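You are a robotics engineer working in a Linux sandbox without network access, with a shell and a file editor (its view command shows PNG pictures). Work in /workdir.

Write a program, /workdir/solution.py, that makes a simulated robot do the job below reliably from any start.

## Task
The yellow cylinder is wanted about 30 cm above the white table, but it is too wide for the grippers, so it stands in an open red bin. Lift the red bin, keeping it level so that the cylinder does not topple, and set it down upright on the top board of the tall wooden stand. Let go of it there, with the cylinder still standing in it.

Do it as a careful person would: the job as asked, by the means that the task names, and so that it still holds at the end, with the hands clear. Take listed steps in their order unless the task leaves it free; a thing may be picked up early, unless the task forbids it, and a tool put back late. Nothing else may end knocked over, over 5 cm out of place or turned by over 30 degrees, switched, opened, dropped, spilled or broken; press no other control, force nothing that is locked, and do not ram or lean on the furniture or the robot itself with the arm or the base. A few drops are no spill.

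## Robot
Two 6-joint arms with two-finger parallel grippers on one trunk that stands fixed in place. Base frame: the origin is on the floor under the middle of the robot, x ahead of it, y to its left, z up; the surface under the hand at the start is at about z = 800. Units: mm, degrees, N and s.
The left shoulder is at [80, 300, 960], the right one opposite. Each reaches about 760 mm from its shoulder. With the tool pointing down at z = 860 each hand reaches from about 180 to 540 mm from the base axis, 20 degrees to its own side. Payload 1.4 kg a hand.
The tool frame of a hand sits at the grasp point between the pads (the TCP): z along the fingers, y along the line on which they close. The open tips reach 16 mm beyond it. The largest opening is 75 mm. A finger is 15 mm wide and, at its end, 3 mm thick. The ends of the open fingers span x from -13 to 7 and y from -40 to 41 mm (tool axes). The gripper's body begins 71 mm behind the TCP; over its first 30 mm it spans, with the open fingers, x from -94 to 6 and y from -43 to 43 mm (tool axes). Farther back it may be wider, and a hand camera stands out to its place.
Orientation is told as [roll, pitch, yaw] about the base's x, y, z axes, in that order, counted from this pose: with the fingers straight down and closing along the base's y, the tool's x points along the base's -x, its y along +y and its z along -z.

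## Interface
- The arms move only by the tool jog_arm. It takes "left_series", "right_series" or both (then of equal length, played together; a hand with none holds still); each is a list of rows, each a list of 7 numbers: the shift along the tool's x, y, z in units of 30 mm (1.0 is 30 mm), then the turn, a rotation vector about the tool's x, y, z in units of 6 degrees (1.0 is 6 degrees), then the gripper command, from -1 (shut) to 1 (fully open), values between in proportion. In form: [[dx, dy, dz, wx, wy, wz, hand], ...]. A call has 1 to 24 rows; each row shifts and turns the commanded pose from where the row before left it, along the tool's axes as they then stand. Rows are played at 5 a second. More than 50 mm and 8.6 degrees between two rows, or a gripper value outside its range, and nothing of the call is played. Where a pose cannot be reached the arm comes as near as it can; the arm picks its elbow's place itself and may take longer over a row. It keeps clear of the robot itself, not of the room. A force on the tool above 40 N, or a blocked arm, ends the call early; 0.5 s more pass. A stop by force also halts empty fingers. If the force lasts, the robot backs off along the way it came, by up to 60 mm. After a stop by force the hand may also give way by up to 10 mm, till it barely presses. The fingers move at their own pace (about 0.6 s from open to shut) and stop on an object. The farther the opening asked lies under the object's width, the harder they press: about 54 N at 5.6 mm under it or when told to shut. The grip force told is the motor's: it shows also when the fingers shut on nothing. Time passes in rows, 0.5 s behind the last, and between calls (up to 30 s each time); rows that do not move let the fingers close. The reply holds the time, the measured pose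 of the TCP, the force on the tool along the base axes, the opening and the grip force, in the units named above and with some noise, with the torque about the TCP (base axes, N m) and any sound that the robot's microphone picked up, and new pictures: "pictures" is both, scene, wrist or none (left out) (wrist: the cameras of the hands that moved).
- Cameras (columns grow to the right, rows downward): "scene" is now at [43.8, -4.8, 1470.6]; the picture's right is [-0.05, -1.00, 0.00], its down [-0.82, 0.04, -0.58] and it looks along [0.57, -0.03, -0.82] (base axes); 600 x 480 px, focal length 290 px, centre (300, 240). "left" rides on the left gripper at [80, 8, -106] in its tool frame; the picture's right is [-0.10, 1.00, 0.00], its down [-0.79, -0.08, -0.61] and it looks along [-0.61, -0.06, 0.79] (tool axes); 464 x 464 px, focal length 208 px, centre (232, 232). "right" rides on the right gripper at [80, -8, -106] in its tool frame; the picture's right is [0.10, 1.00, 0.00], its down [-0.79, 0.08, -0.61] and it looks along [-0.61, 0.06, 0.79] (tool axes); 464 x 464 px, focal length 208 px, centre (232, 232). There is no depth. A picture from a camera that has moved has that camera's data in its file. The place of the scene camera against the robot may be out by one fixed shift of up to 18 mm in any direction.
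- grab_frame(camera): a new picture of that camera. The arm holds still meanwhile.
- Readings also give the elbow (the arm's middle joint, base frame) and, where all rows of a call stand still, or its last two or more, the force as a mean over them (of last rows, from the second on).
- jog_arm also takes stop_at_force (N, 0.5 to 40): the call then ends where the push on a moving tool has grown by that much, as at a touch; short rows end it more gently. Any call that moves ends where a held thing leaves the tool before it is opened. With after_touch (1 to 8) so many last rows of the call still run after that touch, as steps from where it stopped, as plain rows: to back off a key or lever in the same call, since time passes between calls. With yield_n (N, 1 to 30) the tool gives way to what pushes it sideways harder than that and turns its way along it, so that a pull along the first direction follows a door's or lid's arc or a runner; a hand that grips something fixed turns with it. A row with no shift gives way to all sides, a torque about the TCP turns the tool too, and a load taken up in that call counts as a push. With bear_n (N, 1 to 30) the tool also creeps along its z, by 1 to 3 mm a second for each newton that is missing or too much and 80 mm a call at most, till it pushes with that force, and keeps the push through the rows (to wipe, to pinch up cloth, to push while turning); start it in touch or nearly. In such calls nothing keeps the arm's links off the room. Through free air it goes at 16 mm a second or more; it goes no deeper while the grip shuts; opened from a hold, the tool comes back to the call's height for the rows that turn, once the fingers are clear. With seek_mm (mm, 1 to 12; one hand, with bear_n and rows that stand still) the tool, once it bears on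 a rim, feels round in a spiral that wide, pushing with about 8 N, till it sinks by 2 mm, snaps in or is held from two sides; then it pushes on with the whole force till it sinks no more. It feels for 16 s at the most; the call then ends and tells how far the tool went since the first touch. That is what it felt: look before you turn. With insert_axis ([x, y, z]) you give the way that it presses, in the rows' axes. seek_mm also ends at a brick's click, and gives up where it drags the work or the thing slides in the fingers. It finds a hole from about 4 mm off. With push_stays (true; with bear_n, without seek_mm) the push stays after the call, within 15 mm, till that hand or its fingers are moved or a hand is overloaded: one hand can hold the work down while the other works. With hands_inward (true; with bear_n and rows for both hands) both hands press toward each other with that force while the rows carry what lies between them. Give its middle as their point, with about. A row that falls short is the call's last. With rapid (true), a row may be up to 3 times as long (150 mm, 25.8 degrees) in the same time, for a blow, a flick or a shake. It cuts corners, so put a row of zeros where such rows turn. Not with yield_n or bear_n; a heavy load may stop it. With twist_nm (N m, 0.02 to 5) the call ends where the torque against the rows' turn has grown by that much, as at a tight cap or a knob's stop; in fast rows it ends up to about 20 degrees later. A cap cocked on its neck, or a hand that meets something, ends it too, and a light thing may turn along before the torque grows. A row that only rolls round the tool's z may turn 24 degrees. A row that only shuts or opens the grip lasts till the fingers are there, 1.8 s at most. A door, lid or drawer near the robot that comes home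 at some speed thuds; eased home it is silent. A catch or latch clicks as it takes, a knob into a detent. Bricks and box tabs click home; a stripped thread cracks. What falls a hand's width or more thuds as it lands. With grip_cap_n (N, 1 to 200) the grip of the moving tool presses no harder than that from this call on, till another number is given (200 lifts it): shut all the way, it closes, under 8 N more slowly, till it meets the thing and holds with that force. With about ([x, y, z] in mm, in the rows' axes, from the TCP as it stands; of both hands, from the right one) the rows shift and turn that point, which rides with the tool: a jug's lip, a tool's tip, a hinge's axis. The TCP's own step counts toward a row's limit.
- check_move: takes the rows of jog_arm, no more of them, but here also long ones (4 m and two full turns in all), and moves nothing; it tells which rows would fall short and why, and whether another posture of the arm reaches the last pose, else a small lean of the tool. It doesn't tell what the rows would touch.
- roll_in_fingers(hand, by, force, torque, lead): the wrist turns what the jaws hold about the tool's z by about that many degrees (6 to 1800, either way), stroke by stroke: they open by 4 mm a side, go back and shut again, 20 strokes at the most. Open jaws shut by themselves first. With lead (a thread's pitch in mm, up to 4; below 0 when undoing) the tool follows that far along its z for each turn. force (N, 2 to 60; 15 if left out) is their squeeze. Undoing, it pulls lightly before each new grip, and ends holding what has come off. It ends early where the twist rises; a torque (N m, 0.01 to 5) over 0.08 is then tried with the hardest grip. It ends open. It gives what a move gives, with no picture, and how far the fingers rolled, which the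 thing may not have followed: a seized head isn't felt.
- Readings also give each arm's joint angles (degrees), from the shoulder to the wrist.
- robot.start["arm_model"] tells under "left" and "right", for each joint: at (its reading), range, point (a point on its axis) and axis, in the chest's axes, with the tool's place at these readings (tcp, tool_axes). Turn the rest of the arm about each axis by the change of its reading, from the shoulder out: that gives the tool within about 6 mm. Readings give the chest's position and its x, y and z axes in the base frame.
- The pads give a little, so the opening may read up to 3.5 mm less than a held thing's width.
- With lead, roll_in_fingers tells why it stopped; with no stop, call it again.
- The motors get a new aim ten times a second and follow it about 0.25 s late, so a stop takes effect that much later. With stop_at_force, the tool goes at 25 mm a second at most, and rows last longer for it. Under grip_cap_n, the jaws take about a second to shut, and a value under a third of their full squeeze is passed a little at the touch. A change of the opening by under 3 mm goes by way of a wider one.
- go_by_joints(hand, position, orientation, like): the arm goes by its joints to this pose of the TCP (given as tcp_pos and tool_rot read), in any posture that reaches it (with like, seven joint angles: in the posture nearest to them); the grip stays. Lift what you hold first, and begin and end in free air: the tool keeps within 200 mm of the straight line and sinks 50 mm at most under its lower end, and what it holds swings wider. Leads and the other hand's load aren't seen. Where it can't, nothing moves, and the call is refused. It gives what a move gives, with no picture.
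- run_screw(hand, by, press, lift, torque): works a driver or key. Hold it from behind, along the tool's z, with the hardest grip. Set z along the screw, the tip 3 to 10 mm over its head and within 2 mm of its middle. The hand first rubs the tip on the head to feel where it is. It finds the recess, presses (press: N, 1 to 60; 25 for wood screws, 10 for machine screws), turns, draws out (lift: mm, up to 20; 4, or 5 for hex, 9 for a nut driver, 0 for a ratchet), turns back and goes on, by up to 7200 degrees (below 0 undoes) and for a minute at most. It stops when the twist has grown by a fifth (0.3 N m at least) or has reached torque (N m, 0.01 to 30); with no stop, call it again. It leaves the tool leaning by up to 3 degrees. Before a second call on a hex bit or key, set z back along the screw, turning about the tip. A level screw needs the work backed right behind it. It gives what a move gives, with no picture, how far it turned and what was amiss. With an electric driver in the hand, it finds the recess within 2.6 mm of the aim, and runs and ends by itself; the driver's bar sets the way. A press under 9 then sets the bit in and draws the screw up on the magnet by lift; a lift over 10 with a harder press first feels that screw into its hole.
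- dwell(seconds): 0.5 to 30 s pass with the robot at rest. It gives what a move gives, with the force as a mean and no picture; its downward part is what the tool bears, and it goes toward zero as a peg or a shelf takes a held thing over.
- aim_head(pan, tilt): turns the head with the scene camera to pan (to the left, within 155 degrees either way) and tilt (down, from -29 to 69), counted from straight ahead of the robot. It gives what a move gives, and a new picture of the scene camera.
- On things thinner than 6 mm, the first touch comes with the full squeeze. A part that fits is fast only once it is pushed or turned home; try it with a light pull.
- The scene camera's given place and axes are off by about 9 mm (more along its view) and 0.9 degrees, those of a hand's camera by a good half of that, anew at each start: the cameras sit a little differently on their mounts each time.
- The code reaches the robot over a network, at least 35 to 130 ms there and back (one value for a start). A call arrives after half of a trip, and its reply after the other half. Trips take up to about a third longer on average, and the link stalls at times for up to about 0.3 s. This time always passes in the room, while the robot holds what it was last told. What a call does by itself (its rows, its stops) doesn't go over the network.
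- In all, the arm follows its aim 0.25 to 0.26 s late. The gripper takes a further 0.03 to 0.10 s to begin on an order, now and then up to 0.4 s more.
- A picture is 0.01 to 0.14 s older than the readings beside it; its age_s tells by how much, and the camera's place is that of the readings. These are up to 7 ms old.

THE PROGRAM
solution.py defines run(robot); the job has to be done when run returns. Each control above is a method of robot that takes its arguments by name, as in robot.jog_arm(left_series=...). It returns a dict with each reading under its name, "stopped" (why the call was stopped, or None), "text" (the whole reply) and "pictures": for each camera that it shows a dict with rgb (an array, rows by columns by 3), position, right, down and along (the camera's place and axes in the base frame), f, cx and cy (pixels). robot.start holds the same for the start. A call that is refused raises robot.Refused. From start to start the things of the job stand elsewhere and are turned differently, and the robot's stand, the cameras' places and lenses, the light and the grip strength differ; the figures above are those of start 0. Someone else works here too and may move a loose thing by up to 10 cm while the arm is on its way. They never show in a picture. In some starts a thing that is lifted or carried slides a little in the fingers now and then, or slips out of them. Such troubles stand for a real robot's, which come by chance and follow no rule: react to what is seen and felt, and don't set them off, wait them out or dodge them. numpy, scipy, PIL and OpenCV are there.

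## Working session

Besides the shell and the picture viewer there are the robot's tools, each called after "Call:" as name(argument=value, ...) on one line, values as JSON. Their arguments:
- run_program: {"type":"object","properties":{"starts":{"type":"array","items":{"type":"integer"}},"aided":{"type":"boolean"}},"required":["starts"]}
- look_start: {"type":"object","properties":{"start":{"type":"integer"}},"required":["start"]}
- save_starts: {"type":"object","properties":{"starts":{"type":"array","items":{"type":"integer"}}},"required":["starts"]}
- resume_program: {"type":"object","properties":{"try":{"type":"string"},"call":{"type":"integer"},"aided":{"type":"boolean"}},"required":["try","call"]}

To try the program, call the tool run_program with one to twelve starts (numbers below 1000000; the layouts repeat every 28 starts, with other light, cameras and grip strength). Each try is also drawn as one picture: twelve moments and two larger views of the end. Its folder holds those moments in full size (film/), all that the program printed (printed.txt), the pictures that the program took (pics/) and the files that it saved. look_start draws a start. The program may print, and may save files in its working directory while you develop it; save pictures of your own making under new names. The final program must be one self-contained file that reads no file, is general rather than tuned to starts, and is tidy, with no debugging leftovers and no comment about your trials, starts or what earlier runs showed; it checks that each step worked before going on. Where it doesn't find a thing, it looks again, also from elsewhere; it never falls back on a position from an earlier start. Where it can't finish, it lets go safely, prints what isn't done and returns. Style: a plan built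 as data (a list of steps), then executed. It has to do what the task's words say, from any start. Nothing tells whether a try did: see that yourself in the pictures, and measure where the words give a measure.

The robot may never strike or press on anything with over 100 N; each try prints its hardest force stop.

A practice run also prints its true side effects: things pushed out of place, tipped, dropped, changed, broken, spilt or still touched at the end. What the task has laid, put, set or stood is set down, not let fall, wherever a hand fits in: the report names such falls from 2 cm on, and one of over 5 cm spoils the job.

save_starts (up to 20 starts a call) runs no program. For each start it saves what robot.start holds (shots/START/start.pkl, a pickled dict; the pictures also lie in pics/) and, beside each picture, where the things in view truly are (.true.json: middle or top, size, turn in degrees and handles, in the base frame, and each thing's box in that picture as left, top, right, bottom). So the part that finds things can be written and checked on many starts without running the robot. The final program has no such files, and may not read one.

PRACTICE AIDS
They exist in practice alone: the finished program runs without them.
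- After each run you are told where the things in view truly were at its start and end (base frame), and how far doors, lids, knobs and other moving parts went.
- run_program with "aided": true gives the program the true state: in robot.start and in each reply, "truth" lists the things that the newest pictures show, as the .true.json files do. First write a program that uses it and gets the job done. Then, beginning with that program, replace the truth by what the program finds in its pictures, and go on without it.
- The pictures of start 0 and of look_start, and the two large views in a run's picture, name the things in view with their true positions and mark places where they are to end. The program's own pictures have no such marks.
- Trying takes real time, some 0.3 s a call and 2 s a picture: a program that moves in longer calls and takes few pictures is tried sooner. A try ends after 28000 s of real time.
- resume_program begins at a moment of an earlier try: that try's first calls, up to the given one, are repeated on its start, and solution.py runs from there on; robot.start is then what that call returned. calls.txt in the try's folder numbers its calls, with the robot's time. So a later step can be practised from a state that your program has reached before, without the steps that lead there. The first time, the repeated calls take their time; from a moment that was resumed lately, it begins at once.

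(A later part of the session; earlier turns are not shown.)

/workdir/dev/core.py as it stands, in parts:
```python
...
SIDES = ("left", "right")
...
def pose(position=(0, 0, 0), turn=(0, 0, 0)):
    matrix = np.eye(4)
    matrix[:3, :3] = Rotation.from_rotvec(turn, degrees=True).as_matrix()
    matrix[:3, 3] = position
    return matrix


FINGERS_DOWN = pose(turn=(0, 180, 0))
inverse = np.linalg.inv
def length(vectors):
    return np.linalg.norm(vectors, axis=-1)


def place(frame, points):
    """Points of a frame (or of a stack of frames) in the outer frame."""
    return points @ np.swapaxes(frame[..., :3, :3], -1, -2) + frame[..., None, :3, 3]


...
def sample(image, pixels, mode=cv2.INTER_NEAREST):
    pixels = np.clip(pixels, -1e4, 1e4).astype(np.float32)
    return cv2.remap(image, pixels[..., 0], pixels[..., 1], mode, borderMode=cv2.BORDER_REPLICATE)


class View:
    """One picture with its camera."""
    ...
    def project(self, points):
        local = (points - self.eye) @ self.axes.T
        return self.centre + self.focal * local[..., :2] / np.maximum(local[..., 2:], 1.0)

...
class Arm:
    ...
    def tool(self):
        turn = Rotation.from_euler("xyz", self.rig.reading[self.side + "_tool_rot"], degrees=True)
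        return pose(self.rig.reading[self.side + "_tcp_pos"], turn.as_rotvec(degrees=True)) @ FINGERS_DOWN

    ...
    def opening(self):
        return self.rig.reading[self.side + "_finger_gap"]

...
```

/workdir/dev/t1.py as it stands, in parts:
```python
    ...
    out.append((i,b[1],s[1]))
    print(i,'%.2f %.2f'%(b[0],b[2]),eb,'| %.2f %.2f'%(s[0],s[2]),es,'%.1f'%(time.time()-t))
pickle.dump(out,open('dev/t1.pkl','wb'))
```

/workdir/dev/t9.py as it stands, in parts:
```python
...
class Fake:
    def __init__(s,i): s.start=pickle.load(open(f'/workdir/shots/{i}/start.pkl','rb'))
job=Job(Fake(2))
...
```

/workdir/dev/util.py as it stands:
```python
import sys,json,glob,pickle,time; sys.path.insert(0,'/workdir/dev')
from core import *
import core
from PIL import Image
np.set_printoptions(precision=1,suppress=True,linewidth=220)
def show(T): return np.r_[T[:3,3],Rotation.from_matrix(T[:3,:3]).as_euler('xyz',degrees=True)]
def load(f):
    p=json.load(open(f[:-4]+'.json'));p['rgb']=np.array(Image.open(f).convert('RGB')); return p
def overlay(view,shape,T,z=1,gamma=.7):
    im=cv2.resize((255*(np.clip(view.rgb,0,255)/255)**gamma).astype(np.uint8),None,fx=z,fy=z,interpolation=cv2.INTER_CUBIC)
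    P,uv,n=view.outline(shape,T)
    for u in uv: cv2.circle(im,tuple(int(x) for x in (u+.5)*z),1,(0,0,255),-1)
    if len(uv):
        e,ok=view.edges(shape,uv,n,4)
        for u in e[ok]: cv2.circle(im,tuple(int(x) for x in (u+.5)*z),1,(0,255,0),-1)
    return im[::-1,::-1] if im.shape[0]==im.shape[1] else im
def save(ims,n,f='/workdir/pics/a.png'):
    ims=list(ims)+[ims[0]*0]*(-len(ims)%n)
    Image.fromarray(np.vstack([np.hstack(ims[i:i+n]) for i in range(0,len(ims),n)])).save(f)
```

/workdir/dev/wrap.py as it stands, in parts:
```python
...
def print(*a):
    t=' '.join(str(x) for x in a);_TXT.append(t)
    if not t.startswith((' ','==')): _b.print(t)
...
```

View /workdir/pics/a.png

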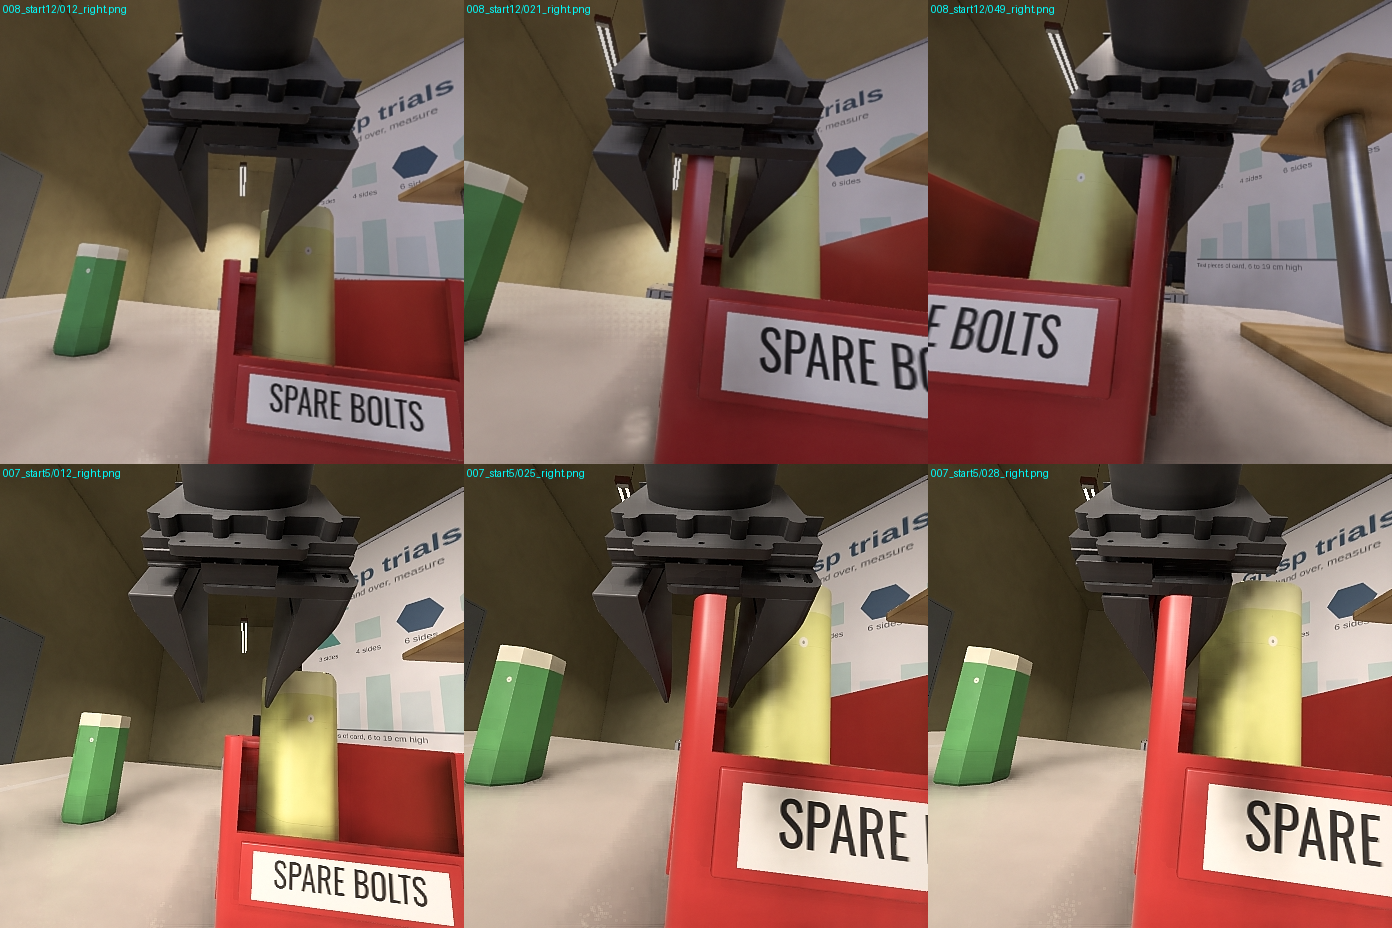

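```bash
cd /workdir; f() { grep -v "fit scene wood\|stops so far': [0-9]}\|fit wrist" runs/$1/log.txt | sed 's/TEXT.*right_tcp_pos/TEXT right_tcp_pos/' | cut -c1-250; }; f 008_start14 | grep -A14 "== grip the wall" | grep -v "fit scene"; echo; f 008_start17 | grep -A16 "== grip the wall" | head -20; echo; f 008_start15 | head -24
```

```text
== grip the wall t 30.6 cpu 7.2
   mv #17 t 33.4 right aim [353.1  51.4 900.7  -5.8 -54.    2.5] err [ 0.2  0.7 -2.4  0.8 -0.2 -0.4] F [0.5, -1.0, -0.3] gap 3.1 52.3 q [ 63.  26. 101.  22. -47.  44.]
   hold True [-64.1 -71.8  97.4   1.3 -55.7   0.4]
   LOAD bin [417.3 116.2 778.5  -4.7   1.1   0. ] misread [  4.3   2.  -13.4   1.7  -0.4  -1.6] TRUE [('parts', [408.0, 132.0, 863.0], 0.0, 0, [800.0, 926.0]), ('yello', [408.0, 133.0, 900.0], 0.0, 0, [804.0, 997.0])]
== lift the bin and level it t 33.4 cpu 8.0
   mv #20 t 38.1 right aim [367.7  62.4 963.2   6.7 -61.1   0.6] err [-15.5 -17.8 -43.2  -8.7   5.5   2.2] F [-0.2, -0.2, -7.5] gap 3.1 52.1 q [ 62.  18. 104.  14. -48.  45.]
   hold True [-63.8 -72.2  97.2   2.  -55.7   0.5]
   LOAD bin [415.8 115.3 805.   -0.9  -1.    0.3] misread [  2.9   2.8 -12.9   2.9  -1.4  -1.8] TRUE [('parts', [405.0, 127.0, 888.0], 0.0, 2, [822.0, 955.0]), ('yello', [404.0, 125.0, 926.0], 0.0, 2, [828.0, 1023.0])]
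   mv #23 t 40.3 right aim [364.2  63.6 978.7   7.7 -60.    0.8] err [ -3.8  -3.4 -10.1  -2.1   1.2   0.9] F [-0.1, 0.1, -0.9] gap 0.0 40.2 q [ 62.  17. 101.  19. -47.  46.]
Could not lift the bin and level it: the bin is not in the fingers.
== let go and draw back t 40.3 cpu 8.7
   mv #24 t 43.0 right aim [364.2  63.6 978.7   7.7 -60.    0.8] err [-1.1  0.  -3.9 -0.7  0.4  0.4] F [1.1, 1.6, -0.6] gap 43.1 0.1 q [ 62.  17. 101.  19. -47.  46.]
   mv #25 t 46.4 right aim [ 263.3   56.4 1038.9    5.8  -60.2    0.2] err [-0.3 -0.2 -5.5 -0.5  0.6  0.1] F [2.3, -1.4, -1.6] gap 43.1 0.0 q [ 77.  10.  92.  51. -56.  65.]
--
== grip the wall t 73.0 cpu 17.8
   mv #41 t 76.7 right aim [345.1  50.3 896.4  -6.4 -54.3   2.7] err [ 0.6  5.1  5.8  1.4 -0.4 -0.4] F [-0.4, -2.9, 1.0] gap 2.5 51.7 q [ 64.  26. 103.  22. -48.  44.]
   hold True [-63.5 -72.  101.6   1.4 -56.2   0.2]
   LOAD bin [401.7 118.  786.5  -4.8   1.7   0.7] misread [-3.   0.4 -5.2  1.6  0.4 -1.3] TRUE [('parts', [398.0, 137.0, 863.0], 0.0, 0, [800.0, 925.0]), ('yello', [402.0, 143.0, 900.0], 7.0, 0, [804.0, 996.0])]
== lift the bin and level it t 76.7 cpu 18.5
   mv #44 t 81.2 right aim [357.7  60.1 957.4   6.3 -61.8   0.8] err [-4.  -3.6 -9.8 -2.   1.5  0.7] F [0.6, 1.6, -2.2] gap 0.0 39.6 q [ 63.  17. 106.  13. -49.  45.]
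Could not lift the bin and level it: the bin is not in the fingers.
== let go and draw back t 81.2 cpu 18.5
   mv #45 t 84.0 right aim [357.7  60.1 957.4   6.3 -61.8   0.8] err [-1.6 -1.1 -6.  -0.7  0.5  0.1] F [0.0, -2.0, -0.7] gap 42.9 0.0 q [ 63.  17. 106.  13. -49.  45.]
   mv #46 t 87.4 right aim [ 255.4   53.7 1010.7    5.   -61.6    0.4] err [ 0.6 -1.2 -4.4 -0.7  0.4  0. ] F [1.3, -5.3, -3.0] gap 42.9 0.0 q [ 78.  10.  99.  45. -58.  67.]
== take the hand away t 87.4 cpu 18.5
   mv #48 t 94.9 right aim [ 216.4 -373.2 1016.1    0.   -15.   -25. ] err [-2.9  0.9 -1.5 -0.2  0.7 -0.3] F [-0.6, 2.1, -0.3] gap 42.9 0.0 q [-25. -25. 115.  75.  -0.   0.]
== find the bin and the stand t 94.9 cpu 21.3
--
== grip the wall t 114.3 cpu 27.2
   mv #64 t 117.1 right aim [341.2  55.8 899.   -5.8 -54.3   1.2] err [ 0.7  0.8  1.5  0.7 -0.2 -0.6] F [-1.2, -3.6, 0.2] gap 2.7 52.0 q [ 65.  27. 100.  25. -49.  48.]
   hold True [-63.2 -72.   99.1   1.4 -55.9   0.3]
   LOAD bin [406.3 119.2 779.1  -4.6   0.8  -1.2] misread [  3.7   2.2 -13.4   1.9  -0.5  -1.4] TRUE [('parts', [398.0, 135.0, 863.0], -2.0, 0, [800.0, 926.0]), ('yello', [402.0, 139.0, 900.0], 7.0, 0, [804.0, 997.0])]
== lift the bin and level it t 117.1 cpu 27.7
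   mv #67 t 121.4 right aim [355.4  66.1 960.6   6.6 -60.8  -0.8] err [-15.3 -17.4 -41.1  -8.7   5.4   2.3] F [-1.2, -3.9, -7.5] gap 2.7 51.3 q [ 64.  19. 102.  18. -50.  49.]
   hold True [-63.1 -72.4  98.9   2.  -56.    0.5]
   LOAD bin [404.8 117.7 801.5  -1.2  -0.5  -1. ] misread [  3.6   2.9 -13.6   2.9  -1.1  -1.8] TRUE [('parts', [394.0, 129.0, 885.0], -1.0, 2, [819.0, 951.0]), ('yello', [398.0, 132.0, 923.0], 8.0, 2, [825.0, 1020.0])]
   mv #70 t 123.7 right aim [355.   68.1 977.4   8.  -60.3  -0.4] err [-14.6 -16.7 -43.2  -8.7   5.6   2.4] F [1.0, 0.6, -7.8] gap 2.7 51.9 q [ 64.  17. 100.  21. -49.  49.]
   hold True [-63.5 -72.2  98.8   2.  -56.    0.5]
   LOAD bin [398.1 120.6 823.5  -0.5   0.9  -0.3] misread [-2.2  0.6 -7.1  2.1 -0.4 -1.4] TRUE [('parts', [393.0, 133.0, 901.0], -1.0, 3, [835.0, 968.0]), ('yello', [398.0, 136.0, 939.0], 8.0, 3, [841.0, 1037.0])]
== carry the bin over the board t 123.7 cpu 28.9

== grip the wall t 28.2 cpu 7.3
   mv #17 t 30.8 right aim [500.   46.4 893.9  -0.  -70.4  -2. ] err [-1.2 -0.1  5.2  1.  -0.3 -0.2] F [-1.9, -2.5, 0.6] gap 3.0 57.2 q [ 50.  39.  98. -17. -48.  23.]
   hold True [-63.  -73.2 101.3   1.1 -71.8  -1.3]
     fit scene red [547.5 122.9 806.   -1.6   0.5   1. ] 0.79
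   LOAD bin [547.5 122.9 806.   -1.6   0.5   1. ] misread [-13.3   4.6   9.6  -1.5  -0.7   2. ] TRUE [('parts', [551.0, 122.0, 863.0], 1.0, 0, [800.0, 926.0]), ('yello', [551.0, 121.0, 900.0], 1.0, 0, [804.0, 997.0])]
== lift the bin and level it t 30.8 cpu 8.0
   mv #20 t 35.2 right aim [514.4  58.9 978.3  11.3 -78.1  -3.2] err [-15.3 -13.3 -61.9  -9.9   7.7   1.8] F [0.7, 0.1, -6.8] gap 2.7 57.3 q [ 50.  33.  95. -20. -49.  25.]
   hold True [-62.  -72.8 103.4   2.  -74.3  -1.2]
     fit scene red [539.7 119.5 817.8  -2.8   3.1   1.9] 0.75
   LOAD bin [539.7 119.5 817.8  -2.8   3.1   1.9] misread [-15.9   3.6   9.5  -1.8  -0.4   2.7] TRUE [('parts', [547.0, 120.0, 872.0], 2.0, 3, [802.0, 942.0]), ('yello', [549.0, 121.0, 910.0], 2.0, 3, [811.0, 1008.0])]
   mv #23 t 38.0 right aim [513.1  61.5 987.6  15.  -80.6  -5.9] err [ -1.1  -1.4 -19.6  -2.9   1.8   0.3] F [2.2, 2.1, -2.7] gap 0.2 43.7 q [ 51.  33.  95. -23. -53.  27.]
Could not lift the bin and level it: the bin is not in the fingers.
== let go and draw back t 38.0 cpu 8.8
   mv #24 t 41.1 right aim [513.1  61.5 987.6  15.  -80.6  -5.9] err [-0.3 -0.3 -9.4 -0.8  0.8  0.1] F [0.8, 1.2, -2.3] gap 42.8 0.0 q [ 51.  33.  95. -23. -53.  27.]
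   mv #25 t 44.5 right aim [ 408.2   59.1 1036.5   12.9  -77.5   -4.9] err [ 1.1  2.5 -3.5 -0.2 -0.   0.1] F [1.5, -1.2, -1.3] gap 42.8 0.1 q [ 61.  16. 103.  -4. -61.  36.]
== take the hand away t 44.5 cpu 8.8
     fit scene red [557.8 128.4 800.9  -0.   -0.   -1.2] 0.42
--
== grip the wall t 70.9 cpu 17.8
   mv #39 t 73.7 right aim [503.2  45.8 895.3   0.6 -70.1  -2. ] err [-2.5  1.5  3.4  0.4 -0.4 -0.4] F [-3.4, -2.2, 0.7] gap 3.2 57.3 q [ 49.  39.  97. -16. -47.  23.]

== find the bin and the stand t 0.0 cpu 0.3
     fit scene red [543.3  14.7 806.    0.    0.1   0.5] 0.85
     fit scene red [544.   18.8 806.5   0.1   0.1   0.5] 0.82
== choose a hand and a grip t 2.4 cpu 2.6
GRIP right [-73. -71.] -5.0 1.4
== park the free hand t 2.4 cpu 2.7
   mv #2 t 8.5 left aim [ 146.5  449.4 1016.1    0.   -15.    60. ] err [ 2.1  0.8  0.8  0.3 -0.4  0. ] F [2.4, 2.3, 2.7] gap 75.0 0.0 q [ 60. -25. 115.  75.   0.   0.]
== bring the hand before the bin t 8.5 cpu 3.7
   mv #3 t 13.8 right aim [384.5 -55.5 965.   -0.  -71.    0.5] err [ 0.8  0.5  3.6  0.6  0.1 -0. ] F [0.2, -0.2, 3.3] gap 43.1 0.1 q [ 53.   0. 134. -14. -49.  23.]
     fit scene red [ 544.6   18.5  806.3    0.1   -0.1 -179.3] 0.63
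Could not bring the hand before the bin: the bin has been moved.
== take the hand away t 13.8 cpu 6.4
     fit scene red [ 544.6   18.5  806.3    0.1   -0.1 -179.4] 0.63
   mv #6 t 22.8 right aim [ 216.6 -373.2 1016.1    0.   -15.   -25. ] err [-0.2 -0.3 -2.5 -0.3  0.1 -0.5] F [-1.3, 3.7, -4.7] gap 43.1 0.1 q [-25. -25. 115.  75.  -0.   0.]
== find the bin and the stand t 22.8 cpu 9.1
     fit scene red [544.2  18.8 806.2   0.1   0.1   0.4] 0.82
     fit scene red [543.7  18.5 806.9   0.    0.2   0.4] 0.86
== choose a hand and a grip t 25.3 cpu 11.6
GRIP right [-73. -71.] -5.0 1.4
== park the free hand t 25.3 cpu 11.6
== bring the hand before the bin t 25.3 cpu 11.6
   mv #9 t 32.3 right aim [384.2 -55.6 965.    0.  -71.    0.4] err [0.6 0.1 3.7 0.7 0.2 0.1] F [0.3, 0.1, 1.8] gap 43.1 0.0 q [ 53.   0. 134. -14. -49.  23.]
     fit scene red [544.7  18.4 806.6  -0.    0.1   0.6] 0.67
== put the fingers astride the wall t 32.3 cpu 14.7
```

```bash
cd /workdir/dev; cat > t10.py <<'E'
from util import *
ims=[]
for i in range(40):
    s=pickle.load(open(f'/workdir/shots/{i}/start.pkl','rb'))
    side='left' if i%28 in (3,13,23) else 'right'
    v=View(s['pictures'][side])
    tool=pose(s[side+'_tcp_pos'],Rotation.from_euler('xyz',s[side+'_tool_rot'],degrees=True).as_rotvec(degrees=True))@FINGERS_DOWN
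    P=np.array([(x,y*s[side+'_finger_gap']/2,16) for x in (-3,) for y in (1,-1)])
    uv=v.project(place(tool,P))
    im=cv2.resize(s['pictures'][side]['rgb'],None,fx=1.5,fy=1.5)
    for u in uv: cv2.circle(im,tuple(int(x) for x in (u+.5)*1.5),2,(0,255,0),-1)
    cv2.putText(im,str(i),(205,285),0,.5,(0,255,255))
    ims.append(im[265:405,200:480]);print(i,v.focal,place(inverse(tool),v.eye[None]),uv.ravel()) if i<4 or i==12 else 0
save(ims,5)
E
python t10.py
```

```text
0 207.8 [[  79.5   -7.6 -106.2]] [282.1 222.6 176.9 214. ]
1 207.8 [[  79.4   -7.5 -105.7]] [282.5 222.7 177.  214.3]
2 207.8 [[  79.7   -8.3 -106. ]] [283.4 222.6 177.8 214.1]
3 207.8 [[  79.2    8.7 -106.3]] [283.7 213.6 178.9 222.2]
12 207.8 [[  79.6   -8.1 -106.1]] [283.2 223.4 177.6 214.7]
```

View /workdir/pics/a.png

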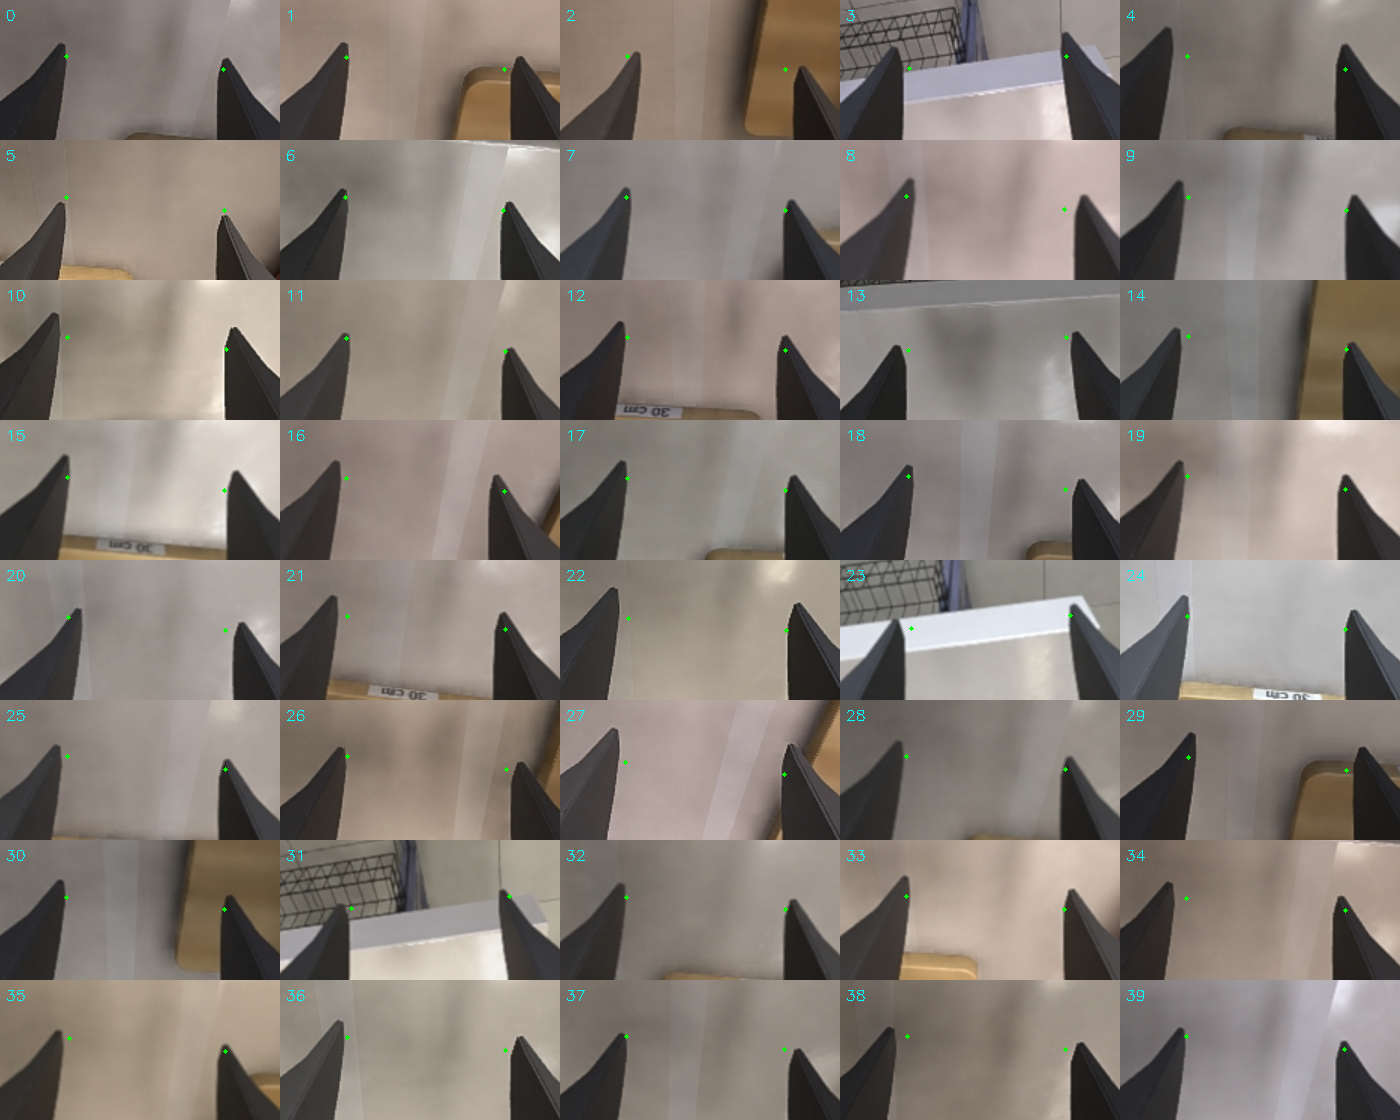

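```bash
cd /workdir/dev; cat > t11.py <<'E'
from util import *
def tip(view,tool,point,base):
    at,to=view.project(place(tool,np.array([point,base],float)))
    down=(to-at)/length(to-at)
    grid=np.dstack(np.meshgrid(*[np.arange(-40,40.1,.5)]*2))
    patch=np.log(sample(view.rgb.max(2),at+grid,cv2.INTER_LINEAR)+10)
    k=grid[56:-56,56:-56]
    a=k@down;b=np.abs(k@(down[::-1]*[1,-1]))
    depth=np.minimum(a,2+.38*a-b)
    ker=-np.tanh(depth)*(np.abs(depth)<4)
    m=(np.abs(depth)<4).astype(np.float32)
    sc=cv2.matchTemplate(patch,ker.astype(np.float32),cv2.TM_CCOEFF_NORMED,mask=m)
    j=np.unravel_index(np.nan_to_num(sc).argmax(),sc.shape)
    return at+grid[24:-24,24:-24][j],sc[j]
if __name__=='__main__':
  ims=[];O={}
  for i in range(40):
   s=pickle.load(open(f'/workdir/shots/{i}/start.pkl','rb'))
   for side in SIDES:
    v=View(s['pictures'][side])
    tool=pose(s[side+'_tcp_pos'],Rotation.from_euler('xyz',s[side+'_tool_rot'],degrees=True).as_rotvec(degrees=True))@FINGERS_DOWN
    h=s[side+'_finger_gap']/2+1.5
    P=np.array([(3,y*h,16) for y in (1,-1)])
    R=[tip(v,tool,p,p+[-8,np.sign(p[1])*3,-25]) for p in P]
    rays=v.rays(np.array([r[0] for r in R]))@tool[:3,:3]
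    eye=place(inverse(tool),v.eye[None])[0]
    t=np.linalg.lstsq(np.c_[rays[0],-rays[1]],P[0]-P[1],rcond=None)
    seen=eye+(rays*t[0][:,None]).mean(0)
    O[i,side]=seen-P.mean(0)
    use=side==('left' if i%28 in (3,13,23) else 'right')
    print(i,side,'*' if use else ' ',O[i,side],'%.2f %.2f'%(R[0][1],R[1][1]),'res %.1f'%t[1][0]**.5)
    im=cv2.resize(s['pictures'][side]['rgb'],None,fx=1.5,fy=1.5)
    for u,_ in R: cv2.circle(im,tuple(int(x) for x in (u+.5)*1.5),1,(0,255,0),-1)
    cv2.putText(im,str(i),(205,285),0,.5,(0,255,255))
    if side=='left': ims.append(im[265:405,200:480])
  save(ims,5);pickle.dump(O,open('t11.pkl','wb'))
  for side in SIDES:
    A=np.array([o for k,o in O.items() if k[1]==side]);print(side,np.median(A,0),A.mean(0),A.std(0))
E
python t11.py | paste - - | cut -c1-130
```

```text
0 left   [ 1.7 -4.5  1.5] 0.94 0.92 res 0.4	0 right * [-2.9 -1.   5.4] 0.94 0.97 res 0.6
1 left   [10.9  7.9 -7.5] 0.93 0.93 res 0.2	1 right * [ 2.9  2.3 -2. ] 0.91 0.97 res 0.5
2 left   [ 0.7 -0.8  8. ] 0.93 0.95 res 0.2	2 right * [-5.7  6.   3.2] 0.88 0.94 res 0.3
3 left * [ 4.5 -2.7  3. ] 0.96 0.83 res 0.2	3 right   [12.8 -3.3 -5.2] 0.92 0.94 res 0.1
4 left   [ 5.3  5.  -3.7] 0.97 0.95 res 0.3	4 right * [ 7.5 -5.9  0.9] 0.95 0.96 res 0.9
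5 left   [4.1 1.8 0.2] 0.96 0.97 res 0.2	5 right * [-10.8  -0.9   2.2] 0.84 0.93 res 0.5
6 left   [10.7 -1.6 -5.5] 0.91 0.85 res 1.0	6 right * [-3.5  0.1  3.3] 0.93 0.94 res 0.8
7 left   [-4.6 -0.   5.1] 0.95 0.96 res 0.4	7 right * [-4.2  1.1  5.1] 0.94 0.97 res 0.8
8 left   [ 7.3 -0.8  3.2] 0.95 0.93 res 1.0	8 right * [ 3.1  4.5 -0. ] 0.94 0.98 res 0.2
9 left   [-3.7  0.4  0.5] 0.96 0.92 res 0.5	9 right * [ 3.1 -1.2 -1.3] 0.96 0.98 res 0.2
10 left   [-8.5 -5.8 11.4] 0.89 0.94 res 1.9	10 right * [ 7.  -2.5 -1.1] 0.92 0.94 res 0.8
11 left   [-6.  -3.4  3.2] 0.93 0.93 res 0.4	11 right * [-6.3  0.9  3.3] 0.95 0.97 res 0.4
12 left   [ 3.1 -0.8  3.7] 0.97 0.94 res 0.6	12 right * [-2.1 -2.   7.1] 0.95 0.98 res 0.2
13 left * [ 1.3  0.1 -6.7] 0.97 0.94 res 0.5	13 right   [-3.9 -4.5 -2.3] 0.95 0.97 res 0.2
14 left   [-2.7  5.8  3.7] 0.83 0.87 res 0.5	14 right * [ 0.1 -2.  -2.7] 0.90 0.97 res 0.4
15 left   [ 7.5 -0.5  3.3] 0.97 0.93 res 0.7	15 right * [3.3 1.2 3.1] 0.97 0.97 res 0.2
16 left   [ 3.5 -3.4 -1.1] 0.92 0.92 res 0.5	16 right * [-4.1 -4.7 10.5] 0.95 0.98 res 0.4
17 left   [ 8.7  2.1 -3.5] 0.95 0.92 res 0.9	17 right * [1.6 0.  2. ] 0.95 0.98 res 0.1
18 left   [15.2 -2.6 -8.6] 0.98 0.91 res 1.3	18 right * [ 0.9  3.  -1.3] 0.91 0.96 res 0.4
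19 left   [1.3 5.4 3.3] 0.98 0.93 res 0.3	19 right * [-1.7 -2.4  5.7] 0.97 0.96 res 0.2
20 left   [ 3.9 -1.5  0.4] 0.96 0.96 res 0.2	20 right * [-3.9  5.8  4.7] 0.93 0.95 res 0.0
21 left   [ 7.8 -3.7  2.2] 0.96 0.90 res 0.4	21 right * [ 1.6 -4.5  4. ] 0.95 0.98 res 1.4
22 left   [-6.9  2.   9. ] 0.94 0.95 res 0.6	22 right * [11.3 -2.4 -3.1] 0.87 0.92 res 0.1
23 left * [ 2.2 -2.2 -5. ] 0.98 0.84 res 0.5	23 right   [ 9.3 -2.2 -1.8] 0.91 0.97 res 0.2
24 left   [ 8.7 -0.9  0.1] 0.94 0.94 res 0.2	24 right * [2.3 0.5 5. ] 0.90 0.97 res 0.0
25 left   [-0.6 -0.6 -2.8] 0.95 0.91 res 0.7	25 right * [-1.6 -2.8  1.7] 0.93 0.98 res 0.2
26 left   [-2.2  3.3  9.9] 0.96 0.91 res 0.4	26 right * [ 2.4  0.8 -5.8] 0.80 0.97 res 0.6
27 left   [0.3 1.6 1.2] 0.93 0.89 res 0.0	27 right * [ 8.4 -2.5  3.2] 0.71 0.93 res 1.9
28 left   [-1.  -3.2  8.2] 0.91 0.93 res 0.5	28 right * [ 0.3 -1.8  1.9] 0.93 0.99 res 0.7
29 left   [-2.   3.3  6.5] 0.97 0.95 res 0.1	29 right * [4.9 3.5 4.1] 0.90 0.98 res 0.5
30 left   [-0.8 -2.2  0.9] 0.94 0.94 res 1.3	30 right * [ 0.3 -1.1  3.6] 0.95 0.98 res 0.4
31 left * [-6.5 -4.1  5.6] 0.94 0.86 res 0.3	31 right   [ 9.2 -5.5  0.1] 0.93 0.92 res 0.1
32 left   [-0.7  6.7 -0.3] 0.96 0.94 res 0.3	32 right * [-0.  -0.2  0.6] 0.91 0.99 res 0.7
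33 left   [0.5 0.6 8.2] 0.97 0.95 res 0.9	33 right * [0.9 0.4 6.6] 0.93 0.98 res 0.6
34 left   [-7.2 -0.6  4.7] 0.95 0.93 res 0.3	34 right * [ 0.8 -5.6  1.4] 0.94 0.97 res 0.3
35 left   [ 1.  -2.1  6.4] 0.95 0.95 res 1.0	35 right * [-3.9 -3.   1.6] 0.97 0.98 res 0.2
36 left   [  0.6 -10.4   7.4] 0.93 0.94 res 0.6	36 right * [ 5.6  0.5 -5.1] 0.89 0.96 res 0.3
37 left   [-1.  -4.9  4.3] 0.93 0.91 res 0.2	37 right * [-1.5  1.4 -5.4] 0.93 0.97 res 0.3
38 left   [-6.   0.3  5. ] 0.95 0.94 res 0.7	38 right * [  6.3  -1.4 -12.4] 0.93 0.96 res 0.3
39 left   [ 2.2  7.2 -1.1] 0.98 0.94 res 0.5	39 right * [-5.9 -1.7  6.1] 0.96 0.97 res 0.7
left [ 0.9 -0.7  3.1] [ 1.3 -0.2  2.1] [5.4 3.8 4.9]	right [ 0.8 -1.1  1.8] [ 1.1 -0.8  1.2] [5.2 2.9 4.3]
```

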